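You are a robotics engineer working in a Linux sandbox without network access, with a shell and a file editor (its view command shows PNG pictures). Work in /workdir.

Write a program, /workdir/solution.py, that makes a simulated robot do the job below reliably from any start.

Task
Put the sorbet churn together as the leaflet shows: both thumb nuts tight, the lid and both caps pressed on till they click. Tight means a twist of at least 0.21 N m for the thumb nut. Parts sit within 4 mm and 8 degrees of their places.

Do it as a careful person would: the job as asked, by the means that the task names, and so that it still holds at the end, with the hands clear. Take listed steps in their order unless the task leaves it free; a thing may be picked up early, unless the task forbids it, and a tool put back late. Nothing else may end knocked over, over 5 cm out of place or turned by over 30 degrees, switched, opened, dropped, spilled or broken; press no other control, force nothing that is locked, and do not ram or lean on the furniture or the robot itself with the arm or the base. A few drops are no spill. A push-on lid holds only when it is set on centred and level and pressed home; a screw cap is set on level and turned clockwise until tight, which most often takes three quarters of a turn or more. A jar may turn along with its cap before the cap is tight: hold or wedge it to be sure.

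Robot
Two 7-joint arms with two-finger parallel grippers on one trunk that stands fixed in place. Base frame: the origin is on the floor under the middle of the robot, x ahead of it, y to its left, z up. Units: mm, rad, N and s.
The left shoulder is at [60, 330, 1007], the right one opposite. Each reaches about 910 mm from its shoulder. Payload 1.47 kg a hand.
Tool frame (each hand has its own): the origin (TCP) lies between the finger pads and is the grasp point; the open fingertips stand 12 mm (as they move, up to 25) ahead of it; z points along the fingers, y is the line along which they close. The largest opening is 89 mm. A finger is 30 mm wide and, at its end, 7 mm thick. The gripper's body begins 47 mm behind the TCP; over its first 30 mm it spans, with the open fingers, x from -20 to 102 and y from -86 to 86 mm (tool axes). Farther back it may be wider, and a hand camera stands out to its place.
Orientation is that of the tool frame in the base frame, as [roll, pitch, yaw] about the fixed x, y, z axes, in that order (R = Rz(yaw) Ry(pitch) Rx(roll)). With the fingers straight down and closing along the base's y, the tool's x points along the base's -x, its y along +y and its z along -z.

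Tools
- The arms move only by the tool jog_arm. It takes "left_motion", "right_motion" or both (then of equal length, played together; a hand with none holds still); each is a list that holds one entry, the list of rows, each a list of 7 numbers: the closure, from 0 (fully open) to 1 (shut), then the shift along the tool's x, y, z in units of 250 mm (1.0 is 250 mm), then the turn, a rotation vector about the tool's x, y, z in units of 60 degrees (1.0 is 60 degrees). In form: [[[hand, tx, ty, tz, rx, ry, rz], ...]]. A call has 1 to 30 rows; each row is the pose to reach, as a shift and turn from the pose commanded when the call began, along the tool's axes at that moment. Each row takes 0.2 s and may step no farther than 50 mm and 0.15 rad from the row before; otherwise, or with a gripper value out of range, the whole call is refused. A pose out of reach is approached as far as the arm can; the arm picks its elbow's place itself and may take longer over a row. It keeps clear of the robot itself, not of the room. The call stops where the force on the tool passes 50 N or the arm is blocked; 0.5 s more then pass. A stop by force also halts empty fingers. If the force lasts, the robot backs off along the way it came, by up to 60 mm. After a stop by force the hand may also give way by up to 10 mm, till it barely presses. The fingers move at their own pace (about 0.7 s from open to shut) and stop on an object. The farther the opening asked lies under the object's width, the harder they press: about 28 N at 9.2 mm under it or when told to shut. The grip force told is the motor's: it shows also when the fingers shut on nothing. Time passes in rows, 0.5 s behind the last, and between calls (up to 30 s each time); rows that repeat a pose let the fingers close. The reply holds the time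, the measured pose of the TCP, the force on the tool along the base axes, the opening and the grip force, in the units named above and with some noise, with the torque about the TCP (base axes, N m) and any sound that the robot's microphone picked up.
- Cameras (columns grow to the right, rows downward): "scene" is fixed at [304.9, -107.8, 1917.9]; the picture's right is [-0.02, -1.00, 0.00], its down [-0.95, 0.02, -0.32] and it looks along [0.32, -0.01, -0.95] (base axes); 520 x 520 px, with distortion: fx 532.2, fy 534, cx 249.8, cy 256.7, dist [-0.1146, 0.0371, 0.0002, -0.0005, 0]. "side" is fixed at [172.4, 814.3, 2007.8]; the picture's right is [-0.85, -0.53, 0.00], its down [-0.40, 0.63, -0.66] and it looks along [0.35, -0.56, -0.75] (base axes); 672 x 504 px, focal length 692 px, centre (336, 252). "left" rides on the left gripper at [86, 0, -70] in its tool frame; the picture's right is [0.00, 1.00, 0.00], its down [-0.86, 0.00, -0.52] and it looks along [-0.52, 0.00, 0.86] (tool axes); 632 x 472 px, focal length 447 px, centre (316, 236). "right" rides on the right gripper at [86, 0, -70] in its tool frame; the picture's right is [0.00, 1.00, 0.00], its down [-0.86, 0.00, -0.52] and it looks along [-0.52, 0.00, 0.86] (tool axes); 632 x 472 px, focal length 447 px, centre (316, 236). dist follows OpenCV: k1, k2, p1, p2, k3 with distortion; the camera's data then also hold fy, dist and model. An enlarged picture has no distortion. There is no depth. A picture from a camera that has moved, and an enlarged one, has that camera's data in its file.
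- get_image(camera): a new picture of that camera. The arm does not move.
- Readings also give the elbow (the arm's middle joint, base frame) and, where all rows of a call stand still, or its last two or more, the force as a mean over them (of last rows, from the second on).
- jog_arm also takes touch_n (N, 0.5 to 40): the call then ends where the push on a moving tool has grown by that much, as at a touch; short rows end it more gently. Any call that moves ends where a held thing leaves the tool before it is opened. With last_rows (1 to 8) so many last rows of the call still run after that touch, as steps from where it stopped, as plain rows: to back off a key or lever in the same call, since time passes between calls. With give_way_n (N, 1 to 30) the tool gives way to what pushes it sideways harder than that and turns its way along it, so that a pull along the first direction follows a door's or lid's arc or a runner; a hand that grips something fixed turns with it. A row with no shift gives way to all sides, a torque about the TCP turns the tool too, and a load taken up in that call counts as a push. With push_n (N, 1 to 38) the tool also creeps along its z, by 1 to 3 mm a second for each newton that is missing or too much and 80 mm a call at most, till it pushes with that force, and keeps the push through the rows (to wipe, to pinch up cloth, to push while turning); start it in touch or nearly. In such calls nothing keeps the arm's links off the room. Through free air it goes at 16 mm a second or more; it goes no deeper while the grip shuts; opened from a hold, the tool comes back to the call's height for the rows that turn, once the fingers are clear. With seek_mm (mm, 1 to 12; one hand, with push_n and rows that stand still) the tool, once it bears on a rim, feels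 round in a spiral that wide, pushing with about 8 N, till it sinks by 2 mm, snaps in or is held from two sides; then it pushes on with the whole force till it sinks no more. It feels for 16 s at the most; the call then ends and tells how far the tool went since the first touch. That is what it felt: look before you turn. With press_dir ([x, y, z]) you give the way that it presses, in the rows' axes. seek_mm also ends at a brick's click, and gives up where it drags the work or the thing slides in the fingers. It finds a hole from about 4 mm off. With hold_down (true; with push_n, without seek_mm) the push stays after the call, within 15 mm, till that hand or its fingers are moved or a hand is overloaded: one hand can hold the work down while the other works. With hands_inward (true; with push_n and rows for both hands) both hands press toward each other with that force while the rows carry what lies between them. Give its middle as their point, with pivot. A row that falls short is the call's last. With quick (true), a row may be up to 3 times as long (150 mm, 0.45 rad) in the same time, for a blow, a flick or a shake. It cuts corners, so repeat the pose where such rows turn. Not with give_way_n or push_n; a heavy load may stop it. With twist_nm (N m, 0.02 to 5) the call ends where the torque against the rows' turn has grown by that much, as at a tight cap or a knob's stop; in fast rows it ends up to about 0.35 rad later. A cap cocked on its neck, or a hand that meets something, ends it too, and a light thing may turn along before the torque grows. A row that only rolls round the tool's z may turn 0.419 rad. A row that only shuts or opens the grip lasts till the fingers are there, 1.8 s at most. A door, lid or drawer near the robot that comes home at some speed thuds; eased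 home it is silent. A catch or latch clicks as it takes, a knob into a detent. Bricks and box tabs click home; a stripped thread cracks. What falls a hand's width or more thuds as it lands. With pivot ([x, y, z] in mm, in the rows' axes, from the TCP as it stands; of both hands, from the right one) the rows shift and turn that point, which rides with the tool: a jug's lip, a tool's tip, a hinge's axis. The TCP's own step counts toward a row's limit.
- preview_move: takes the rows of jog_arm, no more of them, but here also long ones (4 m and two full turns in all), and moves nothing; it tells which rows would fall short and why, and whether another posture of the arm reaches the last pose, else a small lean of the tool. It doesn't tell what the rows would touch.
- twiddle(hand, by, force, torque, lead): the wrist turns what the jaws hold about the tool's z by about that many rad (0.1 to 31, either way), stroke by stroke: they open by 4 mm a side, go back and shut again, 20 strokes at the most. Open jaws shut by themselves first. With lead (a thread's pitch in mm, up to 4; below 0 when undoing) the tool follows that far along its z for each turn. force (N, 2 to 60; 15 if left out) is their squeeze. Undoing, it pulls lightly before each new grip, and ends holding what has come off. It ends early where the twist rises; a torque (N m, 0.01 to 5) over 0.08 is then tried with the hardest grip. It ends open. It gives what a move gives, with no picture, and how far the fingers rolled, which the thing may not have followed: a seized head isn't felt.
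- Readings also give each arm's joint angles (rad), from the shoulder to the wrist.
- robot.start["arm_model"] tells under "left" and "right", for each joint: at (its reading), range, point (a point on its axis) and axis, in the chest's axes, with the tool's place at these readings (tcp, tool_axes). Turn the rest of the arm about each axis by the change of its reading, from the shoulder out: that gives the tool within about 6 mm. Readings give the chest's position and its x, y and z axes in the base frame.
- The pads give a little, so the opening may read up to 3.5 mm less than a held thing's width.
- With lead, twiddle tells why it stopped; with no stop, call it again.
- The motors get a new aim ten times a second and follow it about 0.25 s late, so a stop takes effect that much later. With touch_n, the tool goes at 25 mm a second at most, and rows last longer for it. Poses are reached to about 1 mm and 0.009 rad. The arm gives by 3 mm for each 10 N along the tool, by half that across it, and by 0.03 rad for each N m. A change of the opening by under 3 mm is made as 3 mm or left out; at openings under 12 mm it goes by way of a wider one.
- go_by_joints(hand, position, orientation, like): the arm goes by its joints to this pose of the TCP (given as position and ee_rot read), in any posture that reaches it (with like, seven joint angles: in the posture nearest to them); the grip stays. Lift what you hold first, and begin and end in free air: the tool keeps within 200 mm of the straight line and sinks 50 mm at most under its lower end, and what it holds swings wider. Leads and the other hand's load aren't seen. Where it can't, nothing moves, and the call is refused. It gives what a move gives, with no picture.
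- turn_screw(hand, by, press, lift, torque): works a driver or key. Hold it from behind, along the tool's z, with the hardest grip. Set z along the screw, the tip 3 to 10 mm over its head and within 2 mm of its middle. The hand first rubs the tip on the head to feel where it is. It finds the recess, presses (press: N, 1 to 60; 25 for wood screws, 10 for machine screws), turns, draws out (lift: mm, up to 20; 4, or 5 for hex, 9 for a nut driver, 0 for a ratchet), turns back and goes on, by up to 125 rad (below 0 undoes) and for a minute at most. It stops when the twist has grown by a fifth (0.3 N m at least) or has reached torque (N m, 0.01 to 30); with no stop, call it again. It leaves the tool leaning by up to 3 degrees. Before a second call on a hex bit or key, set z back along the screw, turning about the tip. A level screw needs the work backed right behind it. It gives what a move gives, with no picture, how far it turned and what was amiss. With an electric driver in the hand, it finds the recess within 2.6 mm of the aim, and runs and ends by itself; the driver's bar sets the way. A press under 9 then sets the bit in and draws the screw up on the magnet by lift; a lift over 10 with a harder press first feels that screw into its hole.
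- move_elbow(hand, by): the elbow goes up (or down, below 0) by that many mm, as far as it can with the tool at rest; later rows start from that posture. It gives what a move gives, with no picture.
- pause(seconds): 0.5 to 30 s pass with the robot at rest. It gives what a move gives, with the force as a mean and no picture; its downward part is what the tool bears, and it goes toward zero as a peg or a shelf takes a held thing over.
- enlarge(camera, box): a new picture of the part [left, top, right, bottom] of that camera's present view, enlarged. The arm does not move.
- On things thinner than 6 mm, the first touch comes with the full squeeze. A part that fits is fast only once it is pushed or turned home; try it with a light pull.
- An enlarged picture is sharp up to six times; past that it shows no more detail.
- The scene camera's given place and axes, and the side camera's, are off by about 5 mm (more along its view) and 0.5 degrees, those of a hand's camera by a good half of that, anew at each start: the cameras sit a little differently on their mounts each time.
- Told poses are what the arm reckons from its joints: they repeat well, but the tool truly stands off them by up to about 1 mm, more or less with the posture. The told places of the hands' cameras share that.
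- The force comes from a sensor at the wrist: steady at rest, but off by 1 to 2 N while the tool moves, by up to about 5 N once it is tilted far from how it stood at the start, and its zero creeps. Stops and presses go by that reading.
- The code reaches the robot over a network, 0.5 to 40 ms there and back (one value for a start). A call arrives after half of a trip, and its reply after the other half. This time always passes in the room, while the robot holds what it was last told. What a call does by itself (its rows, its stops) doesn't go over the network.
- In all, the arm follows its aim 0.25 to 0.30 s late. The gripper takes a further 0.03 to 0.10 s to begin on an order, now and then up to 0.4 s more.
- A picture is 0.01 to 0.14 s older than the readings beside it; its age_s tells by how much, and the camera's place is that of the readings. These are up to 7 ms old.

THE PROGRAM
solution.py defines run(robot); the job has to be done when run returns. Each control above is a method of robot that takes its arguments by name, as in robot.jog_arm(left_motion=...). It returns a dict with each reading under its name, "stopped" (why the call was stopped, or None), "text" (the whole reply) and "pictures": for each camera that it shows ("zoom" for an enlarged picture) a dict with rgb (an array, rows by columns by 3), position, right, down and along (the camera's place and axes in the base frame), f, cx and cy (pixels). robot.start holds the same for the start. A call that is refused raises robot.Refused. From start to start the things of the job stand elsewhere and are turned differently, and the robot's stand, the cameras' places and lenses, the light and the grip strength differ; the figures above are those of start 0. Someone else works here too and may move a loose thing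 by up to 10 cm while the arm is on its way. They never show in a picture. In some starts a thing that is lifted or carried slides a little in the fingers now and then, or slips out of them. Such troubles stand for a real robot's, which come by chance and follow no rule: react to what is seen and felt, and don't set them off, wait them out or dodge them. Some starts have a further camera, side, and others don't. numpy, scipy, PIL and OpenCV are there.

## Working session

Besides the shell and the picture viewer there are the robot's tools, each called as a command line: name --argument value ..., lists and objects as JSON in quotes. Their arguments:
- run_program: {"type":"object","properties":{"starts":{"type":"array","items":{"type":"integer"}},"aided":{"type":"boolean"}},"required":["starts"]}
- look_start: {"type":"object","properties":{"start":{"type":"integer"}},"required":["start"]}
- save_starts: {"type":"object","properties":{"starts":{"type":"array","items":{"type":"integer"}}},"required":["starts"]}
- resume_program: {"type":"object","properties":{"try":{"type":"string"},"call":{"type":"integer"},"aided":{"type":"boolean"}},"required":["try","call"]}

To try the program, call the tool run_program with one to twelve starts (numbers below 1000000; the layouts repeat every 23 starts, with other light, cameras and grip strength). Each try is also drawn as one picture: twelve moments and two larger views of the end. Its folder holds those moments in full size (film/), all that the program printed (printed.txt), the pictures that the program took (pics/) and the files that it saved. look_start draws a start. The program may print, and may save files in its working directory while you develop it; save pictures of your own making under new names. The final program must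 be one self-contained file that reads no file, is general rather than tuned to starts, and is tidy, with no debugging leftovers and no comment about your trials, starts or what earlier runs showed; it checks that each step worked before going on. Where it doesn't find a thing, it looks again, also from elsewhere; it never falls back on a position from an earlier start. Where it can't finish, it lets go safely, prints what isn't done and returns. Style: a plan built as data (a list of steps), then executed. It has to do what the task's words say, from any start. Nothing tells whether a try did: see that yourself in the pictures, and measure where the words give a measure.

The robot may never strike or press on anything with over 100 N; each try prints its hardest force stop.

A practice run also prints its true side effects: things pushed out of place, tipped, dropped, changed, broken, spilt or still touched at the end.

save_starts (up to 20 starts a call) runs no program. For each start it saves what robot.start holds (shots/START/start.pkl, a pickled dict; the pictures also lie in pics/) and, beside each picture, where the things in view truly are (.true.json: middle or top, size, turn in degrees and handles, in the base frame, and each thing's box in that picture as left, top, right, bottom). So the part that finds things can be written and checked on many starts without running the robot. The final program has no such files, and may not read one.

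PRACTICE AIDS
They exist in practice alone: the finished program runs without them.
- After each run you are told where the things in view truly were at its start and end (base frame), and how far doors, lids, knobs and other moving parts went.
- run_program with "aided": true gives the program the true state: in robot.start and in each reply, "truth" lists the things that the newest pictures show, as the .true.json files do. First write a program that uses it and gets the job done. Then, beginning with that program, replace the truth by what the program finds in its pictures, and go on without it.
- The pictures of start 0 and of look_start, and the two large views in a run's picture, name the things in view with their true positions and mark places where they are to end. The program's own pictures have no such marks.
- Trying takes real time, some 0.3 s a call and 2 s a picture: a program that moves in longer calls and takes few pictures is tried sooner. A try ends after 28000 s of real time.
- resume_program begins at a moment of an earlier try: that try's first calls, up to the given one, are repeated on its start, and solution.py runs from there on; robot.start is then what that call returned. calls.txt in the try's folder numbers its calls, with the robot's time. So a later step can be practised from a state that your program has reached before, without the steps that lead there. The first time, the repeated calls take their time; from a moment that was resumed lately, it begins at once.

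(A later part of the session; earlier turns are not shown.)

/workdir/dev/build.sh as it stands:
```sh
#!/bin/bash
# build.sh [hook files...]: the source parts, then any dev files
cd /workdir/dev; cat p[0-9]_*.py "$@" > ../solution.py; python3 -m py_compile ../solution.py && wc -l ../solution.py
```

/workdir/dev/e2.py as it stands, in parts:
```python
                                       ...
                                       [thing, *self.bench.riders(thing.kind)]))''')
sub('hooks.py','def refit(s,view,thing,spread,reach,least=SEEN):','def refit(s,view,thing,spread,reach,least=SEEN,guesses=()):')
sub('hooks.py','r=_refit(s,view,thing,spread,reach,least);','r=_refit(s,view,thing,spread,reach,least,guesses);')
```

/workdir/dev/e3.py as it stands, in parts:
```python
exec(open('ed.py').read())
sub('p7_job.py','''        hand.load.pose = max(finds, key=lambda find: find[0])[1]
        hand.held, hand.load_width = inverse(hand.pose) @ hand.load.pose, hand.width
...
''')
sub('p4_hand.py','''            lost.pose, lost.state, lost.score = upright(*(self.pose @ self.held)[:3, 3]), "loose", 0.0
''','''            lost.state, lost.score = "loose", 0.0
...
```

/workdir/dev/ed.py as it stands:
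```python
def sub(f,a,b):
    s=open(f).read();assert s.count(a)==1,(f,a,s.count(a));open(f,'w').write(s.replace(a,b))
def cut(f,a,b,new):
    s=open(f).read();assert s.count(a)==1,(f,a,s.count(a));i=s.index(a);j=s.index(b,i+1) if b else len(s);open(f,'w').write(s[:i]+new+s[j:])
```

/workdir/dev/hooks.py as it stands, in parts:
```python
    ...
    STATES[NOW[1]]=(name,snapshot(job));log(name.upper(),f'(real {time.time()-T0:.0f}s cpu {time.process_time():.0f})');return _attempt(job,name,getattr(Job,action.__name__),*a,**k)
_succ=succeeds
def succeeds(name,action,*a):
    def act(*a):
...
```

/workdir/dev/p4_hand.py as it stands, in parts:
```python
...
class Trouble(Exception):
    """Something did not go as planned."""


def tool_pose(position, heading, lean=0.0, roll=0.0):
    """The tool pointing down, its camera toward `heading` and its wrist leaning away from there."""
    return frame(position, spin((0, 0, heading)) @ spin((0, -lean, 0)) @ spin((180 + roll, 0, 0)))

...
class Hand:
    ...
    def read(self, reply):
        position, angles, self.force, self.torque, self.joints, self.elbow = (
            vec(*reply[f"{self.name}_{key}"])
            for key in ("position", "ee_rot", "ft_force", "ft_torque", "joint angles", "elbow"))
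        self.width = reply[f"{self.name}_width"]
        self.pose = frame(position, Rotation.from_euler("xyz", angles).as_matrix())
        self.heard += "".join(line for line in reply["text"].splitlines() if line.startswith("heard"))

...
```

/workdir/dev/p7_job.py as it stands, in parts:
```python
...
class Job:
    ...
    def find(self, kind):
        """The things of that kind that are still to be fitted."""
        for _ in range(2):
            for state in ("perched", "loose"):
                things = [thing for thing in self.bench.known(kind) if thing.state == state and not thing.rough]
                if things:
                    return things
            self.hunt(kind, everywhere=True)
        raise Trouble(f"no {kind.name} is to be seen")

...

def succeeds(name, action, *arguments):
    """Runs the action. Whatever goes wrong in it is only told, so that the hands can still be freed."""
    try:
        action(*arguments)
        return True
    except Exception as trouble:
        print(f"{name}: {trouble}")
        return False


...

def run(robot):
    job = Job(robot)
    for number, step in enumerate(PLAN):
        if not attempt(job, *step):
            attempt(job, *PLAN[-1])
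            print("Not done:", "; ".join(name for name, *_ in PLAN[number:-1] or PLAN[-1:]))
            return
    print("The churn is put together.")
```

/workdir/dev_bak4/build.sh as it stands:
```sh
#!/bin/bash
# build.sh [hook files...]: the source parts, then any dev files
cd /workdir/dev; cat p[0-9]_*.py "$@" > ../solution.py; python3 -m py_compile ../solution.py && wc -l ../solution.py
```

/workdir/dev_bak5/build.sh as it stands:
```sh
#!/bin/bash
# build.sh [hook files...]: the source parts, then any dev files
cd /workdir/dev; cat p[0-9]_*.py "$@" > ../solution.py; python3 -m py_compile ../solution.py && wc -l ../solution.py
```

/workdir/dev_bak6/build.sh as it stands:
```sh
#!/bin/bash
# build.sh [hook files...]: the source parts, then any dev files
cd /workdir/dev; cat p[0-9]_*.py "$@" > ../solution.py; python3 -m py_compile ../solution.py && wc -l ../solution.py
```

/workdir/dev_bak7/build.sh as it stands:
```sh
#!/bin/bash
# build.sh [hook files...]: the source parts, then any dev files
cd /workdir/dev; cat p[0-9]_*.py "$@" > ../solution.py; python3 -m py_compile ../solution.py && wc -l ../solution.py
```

```bash
cd /workdir; for s in 201 207 208 25 58 210 6; do echo "== $s"; awk '/CANISTER INTO/{f=1} f' runs/030_start$s/log.txt | grep -E "touch|insert|refit freezer|TROUBLE" | cut -c1-150 | sed 's/  */ /g' | head -16; done
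```

```text
== 201
 283 #125 touch [663.2 -27.8 849.6] [-0.1 0. 0.7]
 284 #126 insert True off [-0.9 -0.2 0.1] [661.9 -28.3 849.4] h42 t18 w 79.5
 339 #159 insert True off [-1.3 -0.3 -0.7] [625.7 11.8 868.7] h-47 t18 w 43.5
 343 #163 refit freezer pack 0.93 by [ 1.3 0.5 0. 0.1 -0.2 -0.7] err[-0.4 -0.3 -0.5] yaw0.0
 391 #191 insert True off [-0.3 0.3 -1. ] [704.1 9. 861.1] h42 t17 w 44.1
 394 #195 refit freezer pack 0.88 by [ 0.1 -0.3 0.1 0.4 0.1 -0.5] err[-0.1 -0.2 -0.5] yaw0.1
 440 #223 insert True off [-1. 0. 0.1] [621.8 -65.8 862. ] h43 t18 w 44.1
 444 #227 refit freezer pack 0.85 by [ 0.7 0.1 0. 0.1 0.6 -0.7] err[-0.7 -0.3 -0.6] yaw-0.2
 493 #255 insert True off [ 0.1 -0.4 -0.5] [697.9 -66.2 862. ] h-46 t29 w 44.1
 497 #259 refit freezer pack 1.00 by [-0.4 0.3 0.1 -0.4 -0.4 -2.5] err[-0.4 -0.5 -0.7] yaw-0.9
== 207
 299 #132 touch [ 611.1 -117.2 849.3] [-0.6 0.1 0.4]
 299 #132 insert True off [0.1 0.9 1.1] [ 611.1 -117.2 849.3] h30 t12 w 79.5
 363 #165 insert True off [ 0.9 -1.4 0.2] [574.9 -82. 863.1] h134 t31 w 44.0
 366 #169 refit freezer pack 0.93 by [-0.2 0.7 0.1 -0.5 0. 0.1] err[ 0.5 -0.5 -0.5] yaw0.5
 413 #197 insert True off [-0.6 0.1 0.3] [650.1 -79.1 861. ] h45 t12 w 44.0
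 417 #201 refit freezer pack 0.85 by [-0. -0.2 0.1 0.2 -0.1 -2.2] err[-0.5 -0.2 -0.5] yaw-0.4
 491 #233 insert True off [ 0.4 -0.7 0.1] [ 571.4 -157.5 861.2] h45 t11 w 44.0
 495 #237 refit freezer pack 0.95 by [-0.2 0.3 0. -0.1 -0.2 -2.2] err[ 0.5 0.1 -0.6] yaw0.4
 544 #265 insert True off [-0.2 -0.4 0.1] [ 646.6 -155.2 863.4] h-45 t30 w 44.0
 547 #269 refit freezer pack 1.00 by [ 0.1 0.4 0.1 -0.4 -0.1 -1.7] err[ 0.4 -0.2 -0.6] yaw-0.2
== 208
 300 #137 touch [638.4 18.1 849.7] [0.1 0.2 0. ]
 300 #137 insert True off [0.4 0.4 0.4] [638.4 18.1 849.7] h42 t18 w 80.0
 355 #169 insert True off [-1.3 -0.4 -0.2] [600.4 59. 862.1] h-48 t19 w 43.9
 359 #173 refit freezer pack 0.88 by [ 0.8 0.2 0.1 -0.3 0.7 1.3] err[-1.8 0.6 -0.5] yaw0.1
 415 #202 insert True off [-0.7 -0.2 -0.3] [674.4 50.8 863.6] h41 t36 w 43.9
 419 #206 refit freezer pack 1.00 by [-0.1 0.3 0.1 -0.1 -0.2 -2.2] err[-0.6 0.2 -0.5] yaw0.4
 469 #235 insert True off [-0.4 0.3 0.3] [596.1 -18.8 862.8] h42 t18 w 43.9
 473 #239 refit freezer pack 1.00 by [ 0. -0.1 0.1 0.2 -0.1 0. ] err[-0.9 -0.2 -0.7] yaw-0.2
 520 #267 insert True off [ 0.1 0.1 -0.2] [671.8 -20.3 862.2] h-49 t30 w 43.9
 524 #271 refit freezer pack 1.00 by [-0. 0.3 0.1 -0.4 -0.1 -2.4] err[-0.4 0.1 -0.7] yaw0.4
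== 25
 336 #154 touch [645.7 -66.3 850.5] [ 0.2 0.5 -0.2]
 336 #154 insert True off [0.8 0.1 1.5] [645.7 -66.3 850.5] h-22 t18 w 79.6
 388 #186 insert True off [0. 0.5 0. ] [592.6 -44.5 870.7] h-22 t19 w 43.7
 392 #190 refit freezer pack 0.93 by [-0.1 -0.2 0. 0.1 -0.1 -2.6] err[-0.1 0.7 -0.4] yaw-0.3
 456 #225 insert True off [-0.3 -0.6 0.1] [664.3 -19. 863.6] h69 t29 w 43.9
 459 #229 refit freezer pack 0.80 by [ 0.8 0.4 0.1 0. -0. -0.9] err[-0.7 -0.9 -0.3] yaw-0.4
 534 #260 insert True off [ 0.6 -0.2 -0.4] [ 625.1 -117.1 861.8] h68 t19 w 43.9
 538 #264 refit freezer pack 0.88 by [-0.1 0.1 0.1 0.1 0. -2.3] err[-1.1 -0.7 -0.4] yaw-0.3
 587 #292 insert True off [ 0.5 0.1 -0.4] [692.8 -85.3 862.2] h-22 t29 w 43.9
 590 #296 refit freezer pack 0.68 by [-0.4 0.4 0. -0.3 -0.5 -2.4] err[-0.6 -0. -0.4] yaw-0.4
== 58
 313 #138 touch [627.4 30.1 849.8] [-0.5 -0.2 0.6]
 314 #139 insert True off [-0.1 1.2 1. ] [626. 29.8 850. ] h44 t19 w 80.0
 368 #171 insert True off [-0.7 0.3 -0.7] [588.1 69.5 861.6] h-46 t19 w 44.0
 372 #175 refit freezer pack 0.88 by [ 0.3 -0.5 0. 0.4 0.2 -1.1] err[ 0.1 0.1 -0.4] yaw-0.7
 427 #204 insert True off [-0.2 -0.6 0. ] [663. 64.7 868.3] h44 t30 w 43.6
 431 #208 refit freezer pack 1.00 by [ 0.2 0.2 0.1 0. -0. 0.2] err[ 0. -0.1 -0.2] yaw-0.4
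 480 #237 insert True off [ 0. -0.1 0.6] [586.4 -8.2 862.8] h44 t18 w 44.0
 484 #241 refit freezer pack 1.00 by [ 0.3 0.2 0.1 -0.1 0.2 -0.8] err[ 1. -0.7 -0.6] yaw-0.4
 532 #269 insert True off [-0.3 0.3 -0.2] [662.2 -8.3 863.5] h-47 t29 w 44.0
 536 #273 refit freezer pack 1.00 by [ 0.3 -0.2 0.1 0. 0.1 0. ] err[ 0.9 -0. -0.6] yaw-0.5
== 210
 314 #139 touch [640.1 34. 850. ] [-0.4 0.4 0. ]
 315 #140 insert True off [-0.3 0.4 0.3] [640. 33.9 850.1] h58 t18 w 79.5
 382 #168 TROUBLE the freezer pack slipped out of the jaws
 536 #240 insert True off [-0.4 0.4 0.4] [591.1 63.1 870.8] h-31 t19 w 43.6
 540 #244 refit freezer pack 0.80 by [ 0.2 -0. -0. -0.1 0.1 -1.5] err[-0.2 1. -0.6] yaw-0.3
 618 #284 insert True off [-0.2 -0.3 0. ] [666.5 78.1 863. ] h60 t29 w 43.9
 621 #288 refit freezer pack 0.83 by [-0.1 -0. 0. 0.1 -0.2 -0.4] err[-0. 0.6 -0.5] yaw-0.3
 690 #327 touch [611.9 -14.5 910.7] [-0.7 0.2 0.5]
 698 #331 insert True off [1.1 1.7 0.4] [611.7 -14.2 862.6] h59 t19 w 43.9
 702 #335 refit freezer pack 0.88 by [-0.2 -0.8 0.1 0.7 -0.3 -1.9] err[ 0.2 1.8 -0.4] yaw-0.1
 903 #446 TROUBLE no freezer pack is to be seen
 1180 #583 TROUBLE no freezer pack is to be seen
 1445 #720 TROUBLE no freezer pack is to be seen
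 1724 #857 TROUBLE no freezer pack is to be seen
 2011 #994 TROUBLE no freezer pack is to be seen
== 6
 259 #111 touch [639.3 -26.1 849.8] [ 0.7 -0.2 -0.1]
 259 #111 insert True off [ 0.8 -0.1 0.4] [639.3 -26.1 849.8] h44 t19 w 80.0
 262 #115 TROUBLE cannot lay
 420 #173 insert True off [ 0.1 -0.2 0.3] [603. 13.9 861.3] h134 t11 w 44.0
 424 #177 refit freezer pack 0.78 by [-0.4 -0.4 0.1 0.3 -0.2 -0.6] err[ 0.6 -0.2 -0.3] yaw0.6
```

```bash
cd /workdir; ls runs/029_start211; sed -n '100,103p' runs/029_start211/calls.txt | cut -c1-400; cd dev; python3 - <<'E'
exec(open('ed.py').read())
sub('p4_hand.py','''    """Something did not go as planned."""
''','''    """Something did not go as planned."""


class Lost(Trouble):
    """A thing has been sought all over the table in vain."""
''')
sub('p7_job.py','raise Trouble(f"no {kind.name} is to be seen")','raise Lost(f"no {kind.name} is to be seen")')
cut('p7_job.py','def succeeds(','def run(robot):','''def trouble_in(name, action, *arguments):
    """Runs the action. Whatever goes wrong in it is told and given back, so that the hands can still be freed."""
    try:
        action(*arguments)
    except Exception as trouble:
        print(f"{name}: {trouble}")
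        return trouble
    return None


def attempt(job, name, action, *arguments, tries=7, searches=2):
    """Carries out one step, anew after each trouble; tells whether it is done."""
    for _ in range(tries):
        trouble = trouble_in(name, action, job, *arguments)
        if trouble is None:
            return True
        if all(trouble_in("backing off", job.recover) for _ in range(2)):
            trouble_in("letting go", job.finish)
        searches -= isinstance(trouble, Lost)
        if not searches:
            break
    return False


''')
sub('hooks.py','''_succ=succeeds
def succeeds(''','''_succ=trouble_in
def trouble_in(''')
E
./build.sh; awk 'length>120{print FILENAME": "FNR": "length}' p[1-7]_*.py; grep -h "beside the tub" -B6 ../runs/029_start21/log.txt | cut -c1-200; grep -h "beside the tub" -A8 ../runs/029_start21/log.txt | grep -v seek | cut -c1-200
```

```text
calls.txt
dev.pkl
film
film.png
log.txt
pics
printed.txt
solution.py
100 249.7 s get_image
101 256.5 s jog_arm
102 257.3 s jog_arm
103 258.3 s pause
2286 ../solution.py
  122 #50 DRAW THE TUB WITHIN REACH (real 830s cpu 130)
  122 #50    spot 2.7s [ 705.3 -111.9  739.9] h-1 t0 -> ('[ 649.3 -100.9  739.9] h-60 t0', 0.0)
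  122 #50    plan 0.4s right [678.2 -62.9 827.7] h29 t18 open60 at[-28.   48.5] margin123 berth10.0 score0.93 
  158 #56    plan 0.3s right [678.2 -62.9 827.7] h29 t18 open60 at[-28.   48.5] margin123 berth10.0 score0.94 
  166 #60    plan 0.3s right [678.5 -63.  827.8] h29 t18 open60 at[-28.   48.5] margin123 berth10.0 score0.89 
  175 #64       touch [678.6 -63.5 834.6] [-0.1  0.6  1. ]
  175 #64    TROUBLE the fingers met something beside the tub
  175 #64    TROUBLE the fingers met something beside the tub
  192 #73    spot 2.4s [ 704.7 -113.4  740. ] h-1 t0 -> ('[ 648.7 -102.4  740. ] h-60 t0', 0.0)
  192 #73    plan 0.4s right [ 703.9 -169.4  827.8] h-1 t18 open60 at[ -0. -56.] margin130 berth10.0 score0.95 
  212 #80       refit tub 0.92 by [ 0.8  1.6 -0.  -0.  -0.  -0.4] 
  212 #80    plan 0.2s right [ 704.4 -167.8  827.8] h-1 t18 open60 at[ -0. -56.] margin129 berth10.0 score0.92 
  220 #84    plan 0.2s right [ 704.4 -167.8  827.8] h-1 t18 open60 at[ -0. -56.] margin129 berth10.0 score0.87 
  232 #91    in grip0 0.12 by [-0. -0.  0. -0.  0. -0.] 
  232 #91    grabbed w 37.2 f [-4.2  2.3  1.1] [ 0.2  0.6  0.1  1.7 -0.3  0.6  0.5]
```

```bash
cd /workdir; ls; wc -l solution.py; cd dev && cp ../solution.py /tmp/sol_before.py && ./build.sh && diff /tmp/sol_before.py ../solution.py && echo same; grep -n "hooks\|DEV\|dev\.pkl\|open(" ../solution.py | head
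```

```text
__pycache__
dev
dev_bak4
dev_bak5
dev_bak6
dev_bak7
dev_bak8
mont.py
pics
runs
shots
solution.py
start0
tab.py
2286 solution.py
2286 ../solution.py
same
```

run_program --starts '[212,213,214,215,216,217,218,219,220,221,222,223]' --aided false

```text
start 212: the program ran to its end; ended at 1544 s after 733 calls; force stops 0; side effects: none; picture: runs/031_start212/film.png
truly, at the start (base frame, mm): churn tub middle [678.0, -17.0, 818.0], turned -71.0 degrees; steel canister middle [786.0, -382.0, 794.0], turned -78.0 degrees; freezer pack middle [639.0, -250.0, 790.0], turned 12.0 degrees; freezer pack middle [650.0, -299.0, 790.0], turned 12.0 degrees; freezer pack middle [660.0, -348.0, 790.0], turned 12.0 degrees; freezer pack middle [671.0, -397.0, 790.0], turned 12.0 degrees; churn paddle middle [759.0, -260.0, 821.0], turned -78.0 degrees; cross bar middle [770.0, 260.0, 750.0], turned -90.0 degrees; crank middle [595.0, 349.0, 772.0], turned 117.0 degrees; wooden grip middle [751.0, 392.0, 762.0], turned 106.0 degrees; canister lid middle [680.0, 360.0, 755.0], turned -90.0 degrees; thumb nut middle [684.0, 248.0, 751.0], turned 165.0 degrees; thumb nut middle [846.0, 249.0, 747.0], turned -85.0 degrees; red hub cap middle [710.0, 152.0, 751.0], turned -90.0 degrees; green grip cap middle [648.0, 165.0, 751.0], turned -90.0 degrees
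truly, at the end (base frame, mm): churn tub middle [660.0, -20.0, 818.0], turned -83.0 degrees; steel canister middle [660.0, -20.0, 804.0], turned -25.0 degrees; freezer pack middle [704.0, -54.0, 800.0], turned 50.0 degrees; freezer pack middle [626.0, -63.0, 800.0], turned 141.0 degrees; freezer pack middle [694.0, 23.0, 800.0], turned 142.0 degrees; freezer pack middle [617.0, 14.0, 800.0], turned 49.0 degrees; churn paddle middle [660.0, -21.0, 835.0], turned -83.0 degrees; cross bar middle [660.0, -20.0, 878.0], turned -83.0 degrees; crank middle [658.0, 4.0, 913.0], turned 96.0 degrees; wooden grip middle [655.0, 31.0, 912.0], turned 91.0 degrees; canister lid middle [660.0, -20.0, 859.0], turned -114.0 degrees; thumb nut middle [649.0, 67.0, 891.0], turned 131.0 degrees; thumb nut middle [671.0, -108.0, 891.0], turned -117.0 degrees; red hub cap middle [660.0, -21.0, 910.0], turned 156.0 degrees; green grip cap middle [655.0, 32.0, 939.0], turned -114.0 degrees
The churn is put together.

start 213: the program ran to its end; ended at 2728 s after 1203 calls; force stops 0; side effects: none; picture: runs/031_start213/film.png
truly, at the start (base frame, mm): churn tub middle [644.0, -13.0, 818.0], turned 27.0 degrees; steel canister middle [813.0, -380.0, 794.0], turned -65.0 degrees; freezer pack middle [641.0, -285.0, 790.0], turned 25.0 degrees; freezer pack middle [662.0, -330.0, 790.0], turned 25.0 degrees; freezer pack middle [683.0, -375.0, 790.0], turned 25.0 degrees; freezer pack middle [705.0, -420.0, 790.0], turned 25.0 degrees; churn paddle middle [760.0, -267.0, 821.0], turned -65.0 degrees; cross bar middle [770.0, 260.0, 750.0], turned -90.0 degrees; crank middle [596.0, 246.0, 772.0], turned -90.0 degrees; wooden grip middle [820.0, 297.0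, 758.0], turned -80.0 degrees; canister lid middle [660.0, 362.0, 755.0], turned -94.0 degrees; thumb nut middle [770.0, 398.0, 751.0], turned -60.0 degrees; thumb nut middle [698.0, 235.0, 751.0], turned 135.0 degrees; red hub cap middle [710.0, 152.0, 751.0], turned -90.0 degrees; green grip cap middle [648.0, 165.0, 751.0], turned -90.0 degrees; baking tray middle [742.0, -348.0, 753.0], turned -65.0 degrees
truly, at the end (base frame, mm): churn tub middle [650.0, -9.0, 818.0], turned 99.0 degrees; steel canister middle [651.0, -9.0, 804.0], turned -14.0 degrees; freezer pack middle [618.0, -54.0, 800.0], turned 142.0 degrees; freezer pack middle [682.0, 36.0, 800.0], turned 142.0 degrees; freezer pack middle [606.0, 24.0, 800.0], turned -128.0 degrees; freezer pack middle [695.0, -42.0, 800.0], turned -125.0 degrees; churn paddle middle [651.0, -9.0, 835.0], turned -77.0 degrees; cross bar middle [651.0, -8.0, 878.0], turned -81.0 degrees; crank middle [656.0, -34.0, 913.0], turned -78.0 degrees; wooden grip middle [661.0, -61.0, 912.0], turned -106.0 degrees; canister lid middle [651.0, -9.0, 859.0], turned -85.0 degrees; thumb nut middle [664.0, -96.0, 891.0], turned 178.0 degrees; thumb nut middle [637.0, 78.0, 891.0], turned 66.0 degrees; red hub cap middle [651.0, -9.0, 910.0], turned 158.0 degrees; green grip cap middle [661.0, -62.0, 939.0], turned -62.0 degrees
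freezer pack 1 into its slot: the freezer pack does not go in
freezer pack 1 into its slot: the freezer pack could not be gripped where it was
freezer pack 1 into its slot: jog_arm was refused: the rows must be a list of 1 to 30 entries
freezer pack 1 into its slot: jog_arm was refused: the rows must be a list of 1 to 30 entries
freezer pack 1 into its slot: the freezer pack could not be gripped where it was
The churn is put together.

start 214: the program ran to its end; ended at 1649 s after 779 calls; force stops 0; side effects: none; picture: runs/031_start214/film.png
truly, at the start (base frame, mm): churn tub middle [679.0, -69.0, 818.0], turned 9.0 degrees; steel canister middle [750.0, -437.0, 794.0], turned -79.0 degrees; freezer pack middle [607.0, -301.0, 790.0], turned 11.0 degrees; freezer pack middle [616.0, -350.0, 790.0], turned 11.0 degrees; freezer pack middle [625.0, -400.0, 790.0], turned 11.0 degrees; freezer pack middle [635.0, -449.0, 790.0], turned 11.0 degrees; churn paddle middle [726.0, -314.0, 821.0], turned -79.0 degrees; cross bar middle [770.0, 210.0, 750.0], turned -90.0 degrees; crank middle [609.0, 221.0, 772.0], turned 89.0 degrees; wooden grip middle [819.0, 294.0, 758.0], turned -119.0 degrees; canister lid middle [680.0, 310.0, 755.0], turned -90.0 degrees; thumb nut middle [589.0, 297.0, 751.0], turned -90.0 degrees; thumb nut middle [715.0, 177.0, 751.0], turned 1.0 degrees; red hub cap middle [710.0, 102.0, 751.0], turned -90.0 degrees; green grip cap middle [648.0, 115.0, 751.0], turned -90.0 degrees
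truly, at the end (base frame, mm): churn tub middle [662.0, -74.0, 818.0], turned -74.0 degrees; steel canister middle [663.0, -75.0, 804.0], turned -3.0 degrees; freezer pack middle [710.0, -100.0, 800.0], turned 59.0 degrees; freezer pack middle [635.0, -122.0, 800.0], turned 149.0 degrees; freezer pack middle [689.0, -26.0, 800.0], turned 149.0 degrees; freezer pack middle [614.0, -47.0, 800.0], turned 60.0 degrees; churn paddle middle [663.0, -75.0, 835.0], turned -75.0 degrees; cross bar middle [663.0, -74.0, 878.0], turned -74.0 degrees; crank middle [657.0, -50.0, 913.0], turned 105.0 degrees; wooden grip middle [650.0, -24.0, 912.0], turned -140.0 degrees; canister lid middle [663.0, -75.0, 859.0], turned -81.0 degrees; thumb nut middle [686.0, -159.0, 891.0], turned -90.0 degrees; thumb nut middle [638.0, 10.0, 891.0], turned -71.0 degrees; red hub cap middle [663.0, -75.0, 910.0], turned -28.0 degrees; green grip cap middle [650.0, -23.0, 939.0], turned -89.0 degrees
draw the tub within reach: the fingers met something beside the tub
The churn is put together.

start 215: the program ran to its end; ended at 1522 s after 733 calls; force stops 0; side effects: none; picture: runs/031_start215/film.png
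truly, at the start (base frame, mm): churn tub middle [702.0, -26.0, 818.0], turned -171.0 degrees; steel canister middle [725.0, -400.0, 794.0], turned -100.0 degrees; freezer pack middle [638.0, -223.0, 790.0], turned -10.0 degrees; freezer pack middle [630.0, -272.0, 790.0], turned -10.0 degrees; freezer pack middle [622.0, -322.0, 790.0], turned -10.0 degrees; freezer pack middle [614.0, -371.0, 790.0], turned -10.0 degrees; churn paddle middle [746.0, -277.0, 821.0], turned -100.0 degrees; cross bar middle [770.0, 260.0, 750.0], turned -90.0 degrees; crank middle [596.0, 246.0, 772.0], turned -90.0 degrees; wooden grip middle [848.0, 211.0, 758.0], turned 104.0 degrees; canister lid middle [672.0, 298.0, 755.0], turned -177.0 degrees; thumb nut middle [842.0, 265.0, 747.0], turned -73.0 degrees; thumb nut middle [636.0, 389.0, 751.0], turned 52.0 degrees; red hub cap middle [710.0, 152.0, 751.0], turned -90.0 degrees; green grip cap middle [648.0, 165.0, 751.0], turned -90.0 degrees; baking tray middle [688.0, 270.0, 746.0], turned -90.0 degrees
truly, at the end (base frame, mm): churn tub middle [658.0, -15.0, 818.0], turned -91.0 degrees; steel canister middle [659.0, -14.0, 804.0], turned -72.0 degrees; freezer pack middle [620.0, 24.0, 800.0], turned -137.0 degrees; freezer pack middle [698.0, 23.0, 800.0], turned -49.0 degrees; freezer pack middle [618.0, -53.0, 800.0], turned -47.0 degrees; freezer pack middle [696.0, -55.0, 800.0], turned 43.0 degrees; churn paddle middle [659.0, -15.0, 835.0], turned -91.0 degrees; cross bar middle [659.0, -15.0, 878.0], turned -91.0 degrees; crank middle [659.0, -40.0, 913.0], turned -91.0 degrees; wooden grip middle [658.0, -68.0, 912.0], turned 103.0 degrees; canister lid middle [659.0, -14.0, 859.0], turned 152.0 degrees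; thumb nut middle [657.0, -103.0, 891.0], turned -127.0 degrees; thumb nut middle [660.0, 73.0, 891.0], turned 99.0 degrees; red hub cap middle [659.0, -15.0, 910.0], turned -31.0 degrees; green grip cap middle [658.0, -68.0, 939.0], turned -76.0 degrees
The churn is put together.

start 216: the program ran to its end; ended at 1573 s after 760 calls; force stops 0; side effects: none; picture: runs/031_start216/film.png
truly, at the start (base frame, mm): churn tub middle [717.0, -195.0, 818.0], turned -176.0 degrees; steel canister middle [789.0, -516.0, 794.0], turned -71.0 degrees; freezer pack middle [627.0, -403.0, 790.0], turned 19.0 degrees; freezer pack middle [644.0, -450.0, 790.0], turned 19.0 degrees; freezer pack middle [660.0, -498.0, 790.0], turned 19.0 degrees; freezer pack middle [677.0, -545.0, 790.0], turned 19.0 degrees; churn paddle middle [747.0, -398.0, 821.0], turned -71.0 degrees; cross bar middle [792.0, 118.0, 750.0], turned -87.0 degrees; crank middle [609.0, 127.0, 772.0], turned -100.0 degrees; wooden grip middle [620.0, 237.0, 762.0], turned -115.0 degrees; canister lid middle [696.0, 213.0, 755.0], turned -87.0 degrees; thumb nut middle [733.0, 75.0, 751.0], turned -66.0 degrees; thumb nut middle [777.0, 254.0, 751.0], turned -42.0 degrees; red hub cap middle [738.0, 7.0, 751.0], turned -87.0 degrees; green grip cap middle [676.0, 16.0, 751.0], turned -87.0 degrees; baking tray middle [722.0, -476.0, 753.0], turned -71.0 degrees
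truly, at the end (base frame, mm): churn tub middle [623.0, -148.0, 818.0], turned 129.0 degrees; steel canister middle [624.0, -149.0, 804.0], turned -77.0 degrees; freezer pack middle [678.0, -155.0, 800.0], turned 83.0 degrees; freezer pack middle [618.0, -203.0, 800.0], turned -6.0 degrees; freezer pack middle [629.0, -93.0, 800.0], turned 173.0 degrees; freezer pack middle [569.0, -144.0, 800.0], turned 83.0 degrees; churn paddle middle [624.0, -149.0, 835.0], turned -50.0 degrees; cross bar middle [623.0, -149.0, 878.0], turned -51.0 degrees; crank middle [640.0, -169.0, 913.0], turned -51.0 degrees; wooden grip middle [657.0, -191.0, 912.0], turned -166.0 degrees; canister lid middle [624.0, -149.0, 859.0], turned -160.0 degrees; thumb nut middle [568.0, -80.0, 891.0], turned -115.0 degrees; thumb nut middle [679.0, -216.0, 891.0], turned 178.0 degrees; red hub cap middle [624.0, -149.0, 910.0], turned -62.0 degrees; green grip cap middle [658.0, -191.0, 939.0], turned -108.0 degrees
The churn is put together.

start 217: the program ran to its end; ended at 1596 s after 740 calls; force stops 0; side effects: none; picture: runs/031_start217/film.png
truly, at the start (base frame, mm): churn tub middle [633.0, -137.0, 818.0], turned -173.0 degrees; steel canister middle [741.0, -469.0, 794.0], turned -77.0 degrees; freezer pack middle [593.0, -339.0, 790.0], turned 13.0 degrees; freezer pack middle [604.0, -387.0, 790.0], turned 13.0 degrees; freezer pack middle [615.0, -436.0, 790.0], turned 13.0 degrees; freezer pack middle [626.0, -485.0, 790.0], turned 13.0 degrees; churn paddle middle [713.0, -347.0, 821.0], turned -77.0 degrees; cross bar middle [770.0, 160.0, 750.0], turned -90.0 degrees; crank middle [858.0, 136.0, 768.0], turned -92.0 degrees; wooden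 grip middle [845.0, 206.0, 758.0], turned 128.0 degrees; canister lid middle [653.0, 268.0, 755.0], turned 178.0 degrees; thumb nut middle [617.0, 174.0, 751.0], turned -32.0 degrees; thumb nut middle [678.0, 111.0, 751.0], turned -22.0 degrees; red hub cap middle [710.0, 52.0, 751.0], turned -90.0 degrees; green grip cap middle [648.0, 65.0, 751.0], turned -90.0 degrees; baking tray middle [679.0, -422.0, 753.0], turned -77.0 degrees
truly, at the end (base frame, mm): churn tub middle [628.0, -126.0, 818.0], turned 110.0 degrees; steel canister middle [629.0, -126.0, 804.0], turned -88.0 degrees; freezer pack middle [678.0, -148.0, 800.0], turned 64.0 degrees; freezer pack middle [605.0, -176.0, 800.0], turned 154.0 degrees; freezer pack middle [652.0, -76.0, 800.0], turned 154.0 degrees; freezer pack middle [579.0, -102.0, 800.0], turned 62.0 degrees; churn paddle middle [629.0, -125.0, 835.0], turned -71.0 degrees; cross bar middle [629.0, -125.0, 878.0], turned -70.0 degrees; crank middle [637.0, -149.0, 913.0], turned -71.0 degrees; wooden grip middle [646.0, -175.0, 912.0], turned 118.0 degrees; canister lid middle [629.0, -126.0, 859.0], turned 93.0 degrees; thumb nut middle [598.0, -43.0, 891.0], turned -82.0 degrees; thumb nut middle [658.0, -208.0, 891.0], turned -87.0 degrees; red hub cap middle [629.0, -125.0, 910.0], turned -40.0 degrees; green grip cap middle [646.0, -176.0, 939.0], turned -117.0 degrees
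The churn is put together.

start 218: the program ran to its end; ended at 1475 s after 693 calls; force stops 0; side effects: none; picture: runs/031_start218/film.png
truly, at the start (base frame, mm): churn tub middle [595.0, -118.0, 818.0], turned -98.0 degrees; steel canister middle [820.0, -474.0, 794.0], turned -65.0 degrees; freezer pack middle [648.0, -378.0, 790.0], turned 25.0 degrees; freezer pack middle [669.0, -423.0, 790.0], turned 25.0 degrees; freezer pack middle [690.0, -469.0, 790.0], turned 25.0 degrees; freezer pack middle [711.0, -514.0, 790.0], turned 25.0 degrees; churn paddle middle [767.0, -361.0, 821.0], turned -65.0 degrees; cross bar middle [770.0, 160.0, 750.0], turned -90.0 degrees; crank middle [611.0, 138.0, 772.0], turned 86.0 degrees; wooden grip middle [671.0, 181.0, 762.0], turned -175.0 degrees; canister lid middle [680.0, 260.0, 755.0], turned -90.0 degrees; thumb nut middle [832.0, 143.0, 747.0], turned -40.0 degrees; thumb nut middle [588.0, 210.0, 751.0], turned -11.0 degrees; red hub cap middle [710.0, 52.0, 751.0], turned -90.0 degrees; green grip cap middle [648.0, 65.0, 751.0], turned -90.0 degrees
truly, at the end (base frame, mm): churn tub middle [593.0, -118.0, 818.0], turned -97.0 degrees; steel canister middle [594.0, -118.0, 804.0], turned 33.0 degrees; freezer pack middle [627.0, -160.0, 800.0], turned 37.0 degrees; freezer pack middle [551.0, -152.0, 800.0], turned 126.0 degrees; freezer pack middle [636.0, -84.0, 800.0], turned 127.0 degrees; freezer pack middle [559.0, -75.0, 800.0], turned -143.0 degrees; churn paddle middle [594.0, -118.0, 835.0], turned -98.0 degrees; cross bar middle [593.0, -117.0, 878.0], turned -96.0 degrees; crank middle [598.0, -94.0, 913.0], turned 82.0 degrees; wooden grip middle [601.0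, -67.0, 912.0], turned 164.0 degrees; canister lid middle [594.0, -118.0, 859.0], turned -127.0 degrees; thumb nut middle [583.0, -205.0, 891.0], turned -117.0 degrees; thumb nut middle [604.0, -30.0, 891.0], turned -10.0 degrees; red hub cap middle [594.0, -118.0, 910.0], turned -41.0 degrees; green grip cap middle [602.0, -65.0, 939.0], turned -143.0 degrees
The churn is put together.

start 219: the program ran to its end; ended at 1582 s after 771 calls; force stops 0; side effects: none; picture: runs/031_start219/film.png
truly, at the start (base frame, mm): churn tub middle [682.0, 43.0, 818.0], turned -157.0 degrees; steel canister middle [721.0, -318.0, 794.0], turned -89.0 degrees; freezer pack middle [603.0, -160.0, 790.0], turned 1.0 degrees; freezer pack middle [604.0, -210.0, 790.0], turned 1.0 degrees; freezer pack middle [605.0, -260.0, 790.0], turned 1.0 degrees; freezer pack middle [606.0, -310.0, 790.0], turned 1.0 degrees; churn paddle middle [719.0, -193.0, 821.0], turned -89.0 degrees; cross bar middle [770.0, 310.0, 750.0], turned -90.0 degrees; crank middle [596.0, 296.0, 772.0], turned -90.0 degrees; wooden grip middle [653.0, 310.0, 762.0], turned -90.0 degrees; canister lid middle [653.0, 416.0, 755.0], turned -156.0 degrees; thumb nut middle [853.0, 337.0, 747.0], turned -88.0 degrees; thumb nut middle [710.0, 260.0, 751.0], turned -90.0 degrees; red hub cap middle [710.0, 202.0, 751.0], turned -90.0 degrees; green grip cap middle [648.0, 215.0, 751.0], turned -90.0 degrees
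truly, at the end (base frame, mm): churn tub middle [625.0, 27.0, 818.0], turned -91.0 degrees; steel canister middle [625.0, 26.0, 804.0], turned -29.0 degrees; freezer pack middle [587.0, 67.0, 800.0], turned 44.0 degrees; freezer pack middle [665.0, 65.0, 800.0], turned 133.0 degrees; freezer pack middle [586.0, -11.0, 800.0], turned -45.0 degrees; freezer pack middle [664.0, -11.0, 800.0], turned 43.0 degrees; churn paddle middle [624.0, 27.0, 835.0], turned -90.0 degrees; cross bar middle [625.0, 28.0, 878.0], turned -90.0 degrees; crank middle [625.0, 52.0, 913.0], turned 89.0 degrees; wooden grip middle [626.0, 80.0, 912.0], turned -52.0 degrees; canister lid middle [625.0, 26.0, 859.0], turned 113.0 degrees; thumb nut middle [624.0, -61.0, 891.0], turned -142.0 degrees; thumb nut middle [626.0, 115.0, 891.0], turned -163.0 degrees; red hub cap middle [624.0, 27.0, 910.0], turned 146.0 degrees; green grip cap middle [625.0, 81.0, 939.0], turned -31.0 degrees
The churn is put together.

start 220: the program ran to its end; ended at 1541 s after 730 calls; force stops 0; side effects: none; picture: runs/031_start220/film.png
truly, at the start (base frame, mm): churn tub middle [654.0, -131.0, 818.0], turned -171.0 degrees; steel canister middle [733.0, -469.0, 794.0], turned -93.0 degrees; freezer pack middle [627.0, -303.0, 790.0], turned -3.0 degrees; freezer pack middle [624.0, -353.0, 790.0], turned -3.0 degrees; freezer pack middle [621.0, -403.0, 790.0], turned -3.0 degrees; freezer pack middle [619.0, -453.0, 790.0], turned -3.0 degrees; churn paddle middle [740.0, -344.0, 821.0], turned -93.0 degrees; cross bar middle [770.0, 160.0, 750.0], turned -90.0 degrees; crank middle [596.0, 146.0, 772.0], turned -90.0 degrees; wooden grip middle [642.0, 120.0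, 762.0], turned 163.0 degrees; canister lid middle [620.0, 266.0, 755.0], turned 91.0 degrees; thumb nut middle [682.0, 183.0, 751.0], turned 1.0 degrees; thumb nut middle [855.0, 198.0, 747.0], turned 176.0 degrees; red hub cap middle [710.0, 52.0, 751.0], turned -90.0 degrees; green grip cap middle [648.0, 65.0, 751.0], turned -90.0 degrees
truly, at the end (base frame, mm): churn tub middle [640.0, -121.0, 818.0], turned 116.0 degrees; steel canister middle [640.0, -122.0, 804.0], turned -98.0 degrees; freezer pack middle [658.0, -69.0, 800.0], turned -22.0 degrees; freezer pack middle [691.0, -139.0, 800.0], turned -111.0 degrees; freezer pack middle [621.0, -172.0, 800.0], turned 158.0 degrees; freezer pack middle [588.0, -103.0, 800.0], turned 68.0 degrees; churn paddle middle [640.0, -122.0, 835.0], turned -64.0 degrees; cross bar middle [640.0, -122.0, 878.0], turned -64.0 degrees; crank middle [651.0, -144.0, 913.0], turned -64.0 degrees; wooden grip middle [663.0, -169.0, 912.0], turned 121.0 degrees; canister lid middle [640.0, -122.0, 859.0], turned -5.0 degrees; thumb nut middle [602.0, -41.0, 891.0], turned -39.0 degrees; thumb nut middle [678.0, -200.0, 891.0], turned 163.0 degrees; red hub cap middle [640.0, -122.0, 910.0], turned -48.0 degrees; green grip cap middle [663.0, -170.0, 939.0], turned -94.0 degrees
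The churn is put together.

start 221: the program ran to its end; ended at 1572 s after 721 calls; force stops 0; side effects: none; picture: runs/031_start221/film.png
truly, at the start (base frame, mm): churn tub middle [632.0, -47.0, 818.0], turned -91.0 degrees; steel canister middle [738.0, -402.0, 794.0], turned -99.0 degrees; freezer pack middle [651.0, -225.0, 790.0], turned -9.0 degrees; freezer pack middle [643.0, -274.0, 790.0], turned -9.0 degrees; freezer pack middle [635.0, -324.0, 790.0], turned -9.0 degrees; freezer pack middle [626.0, -373.0, 790.0], turned -9.0 degrees; churn paddle middle [759.0, -278.0, 821.0], turned -99.0 degrees; cross bar middle [784.0, 303.0, 750.0], turned -70.0 degrees; crank middle [625.0, 231.0, 772.0], turned -70.0 degrees; wooden grip middle [673.0, 291.0, 762.0], turned 137.0 degrees; canister lid middle [666.0, 367.0, 755.0], turned -70.0 degrees; thumb nut middle [583.0, 318.0, 751.0], turned -39.0 degrees; thumb nut middle [716.0, 229.0, 751.0], turned 13.0 degrees; red hub cap middle [764.0, 181.0, 751.0], turned -70.0 degrees; green grip cap middle [702.0, 173.0, 751.0], turned -70.0 degrees; baking tray middle [704.0, 285.0, 746.0], turned -70.0 degrees
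truly, at the end (base frame, mm): churn tub middle [630.0, -46.0, 818.0], turned -93.0 degrees; steel canister middle [630.0, -47.0, 804.0], turned -59.0 degrees; freezer pack middle [593.0, -7.0, 800.0], turned 40.0 degrees; freezer pack middle [671.0, -10.0, 800.0], turned -49.0 degrees; freezer pack middle [589.0, -83.0, 800.0], turned -49.0 degrees; freezer pack middle [668.0, -87.0, 800.0], turned -139.0 degrees; churn paddle middle [631.0, -47.0, 835.0], turned -92.0 degrees; cross bar middle [631.0, -46.0, 878.0], turned -93.0 degrees; crank middle [630.0, -72.0, 913.0], turned -92.0 degrees; wooden grip middle [629.0, -99.0, 912.0], turned 90.0 degrees; canister lid middle [630.0, -47.0, 859.0], turned -57.0 degrees; thumb nut middle [626.0, -134.0, 891.0], turned 24.0 degrees; thumb nut middle [634.0, 41.0, 891.0], turned -35.0 degrees; red hub cap middle [631.0, -47.0, 910.0], turned -43.0 degrees; green grip cap middle [629.0, -100.0, 939.0], turned -59.0 degrees
The churn is put together.

start 222: the program ran to its end; ended at 1550 s after 740 calls; force stops 0; side effects: none; picture: runs/031_start222/film.png
truly, at the start (base frame, mm): churn tub middle [682.0, -56.0, 818.0], turned 10.0 degrees; steel canister middle [719.0, -387.0, 794.0], turned -89.0 degrees; freezer pack middle [602.0, -228.0, 790.0], turned 1.0 degrees; freezer pack middle [603.0, -278.0, 790.0], turned 1.0 degrees; freezer pack middle [603.0, -328.0, 790.0], turned 1.0 degrees; freezer pack middle [604.0, -378.0, 790.0], turned 1.0 degrees; churn paddle middle [718.0, -262.0, 821.0], turned -89.0 degrees; cross bar middle [770.0, 210.0, 750.0], turned -90.0 degrees; crank middle [598.0, 170.0, 772.0], turned 89.0 degrees; wooden grip middle [825.0, 200.0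, 758.0], turned 30.0 degrees; canister lid middle [619.0, 329.0, 756.0], turned -75.0 degrees; thumb nut middle [641.0, 231.0, 751.0], turned -169.0 degrees; thumb nut middle [824.0, 252.0, 747.0], turned 89.0 degrees; red hub cap middle [710.0, 102.0, 751.0], turned -90.0 degrees; green grip cap middle [648.0, 115.0, 751.0], turned -90.0 degrees; baking tray middle [688.0, 220.0, 746.0], turned -90.0 degrees
truly, at the end (base frame, mm): churn tub middle [638.0, -63.0, 818.0], turned -59.0 degrees; steel canister middle [639.0, -64.0, 804.0], turned -117.0 degrees; freezer pack middle [585.0, -50.0, 800.0], turned -106.0 degrees; freezer pack middle [652.0, -10.0, 800.0], turned -15.0 degrees; freezer pack middle [691.0, -77.0, 800.0], turned -106.0 degrees; freezer pack middle [625.0, -117.0, 800.0], turned 165.0 degrees; churn paddle middle [640.0, -64.0, 835.0], turned -60.0 degrees; cross bar middle [639.0, -63.0, 878.0], turned -59.0 degrees; crank middle [627.0, -42.0, 913.0], turned 120.0 degrees; wooden grip middle [613.0, -19.0, 912.0], turned -1.0 degrees; canister lid middle [639.0, -64.0, 859.0], turned -50.0 degrees; thumb nut middle [593.0, 13.0, 891.0], turned 104.0 degrees; thumb nut middle [683.0, -139.0, 891.0], turned 23.0 degrees; red hub cap middle [639.0, -64.0, 910.0], turned -44.0 degrees; green grip cap middle [613.0, -17.0, 939.0], turned -90.0 degrees
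The churn is put together.

start 223: the program ran to its end; ended at 1558 s after 738 calls; force stops 0; side effects: none; picture: runs/031_start223/film.png
truly, at the start (base frame, mm): churn tub middle [699.0, -80.0, 818.0], turned 89.0 degrees; steel canister middle [751.0, -423.0, 794.0], turned -80.0 degrees; freezer pack middle [611.0, -284.0, 790.0], turned 10.0 degrees; freezer pack middle [620.0, -334.0, 790.0], turned 10.0 degrees; freezer pack middle [628.0, -383.0, 790.0], turned 10.0 degrees; freezer pack middle [636.0, -432.0, 790.0], turned 10.0 degrees; churn paddle middle [730.0, -300.0, 821.0], turned -80.0 degrees; cross bar middle [773.0, 203.0, 750.0], turned -88.0 degrees; crank middle [600.0, 181.0, 772.0], turned -88.0 degrees; wooden grip middle [640.0, 221.0, 762.0], turned 129.0 degrees; canister lid middle [679.0, 299.0, 755.0], turned -88.0 degrees; thumb nut middle [690.0, 153.0, 751.0], turned 46.0 degrees; thumb nut middle [598.0, 302.0, 751.0], turned 76.0 degrees; red hub cap middle [718.0, 92.0, 751.0], turned -88.0 degrees; green grip cap middle [655.0, 103.0, 751.0], turned -88.0 degrees; baking tray middle [692.0, -372.0, 753.0], turned -80.0 degrees
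truly, at the end (base frame, mm): churn tub middle [627.0, -89.0, 818.0], turned 90.0 degrees; steel canister middle [628.0, -89.0, 804.0], turned -21.0 degrees; freezer pack middle [667.0, -127.0, 800.0], turned 44.0 degrees; freezer pack middle [588.0, -128.0, 800.0], turned 136.0 degrees; freezer pack middle [666.0, -50.0, 800.0], turned 134.0 degrees; freezer pack middle [588.0, -50.0, 800.0], turned -137.0 degrees; churn paddle middle [628.0, -88.0, 835.0], turned -90.0 degrees; cross bar middle [628.0, -88.0, 878.0], turned -90.0 degrees; crank middle [627.0, -113.0, 913.0], turned -90.0 degrees; wooden grip middle [627.0, -140.0, 912.0], turned 158.0 degrees; canister lid middle [628.0, -89.0, 859.0], turned -162.0 degrees; thumb nut middle [627.0, -1.0, 891.0], turned 0.0 degrees; thumb nut middle [628.0, -177.0, 891.0], turned 88.0 degrees; red hub cap middle [628.0, -88.0, 910.0], turned -29.0 degrees; green grip cap middle [627.0, -142.0, 939.0], turned -103.0 degrees
The churn is put together.
```

```bash
cd /workdir/runs/031_start213; ls; cat printed.txt; ls film; ls pics | wc -l; sed -n 1,5p calls.txt
```

```text
calls.txt
film
film.png
pics
printed.txt
solution.py
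freezer pack 1 into its slot: the freezer pack does not go in
freezer pack 1 into its slot: the freezer pack could not be gripped where it was
freezer pack 1 into its slot: jog_arm was refused: the rows must be a list of 1 to 30 entries
freezer pack 1 into its slot: jog_arm was refused: the rows must be a list of 1 to 30 entries
freezer pack 1 into its slot: the freezer pack could not be gripped where it was
The churn is put together.
00_0s.png
01_77s.png
02_127s.png
03_244s.png
04_391s.png
05_599s.png
06_943s.png
07_1197s.png
08_1473s.png
09_1814s.png
10_2297s.png
11_2728s.png
340
1 0.9 s jog_arm
2 4.5 s go_by_joints
3 8.1 s go_by_joints
4 8.1 s get_image
5 42.6 s jog_arm
```

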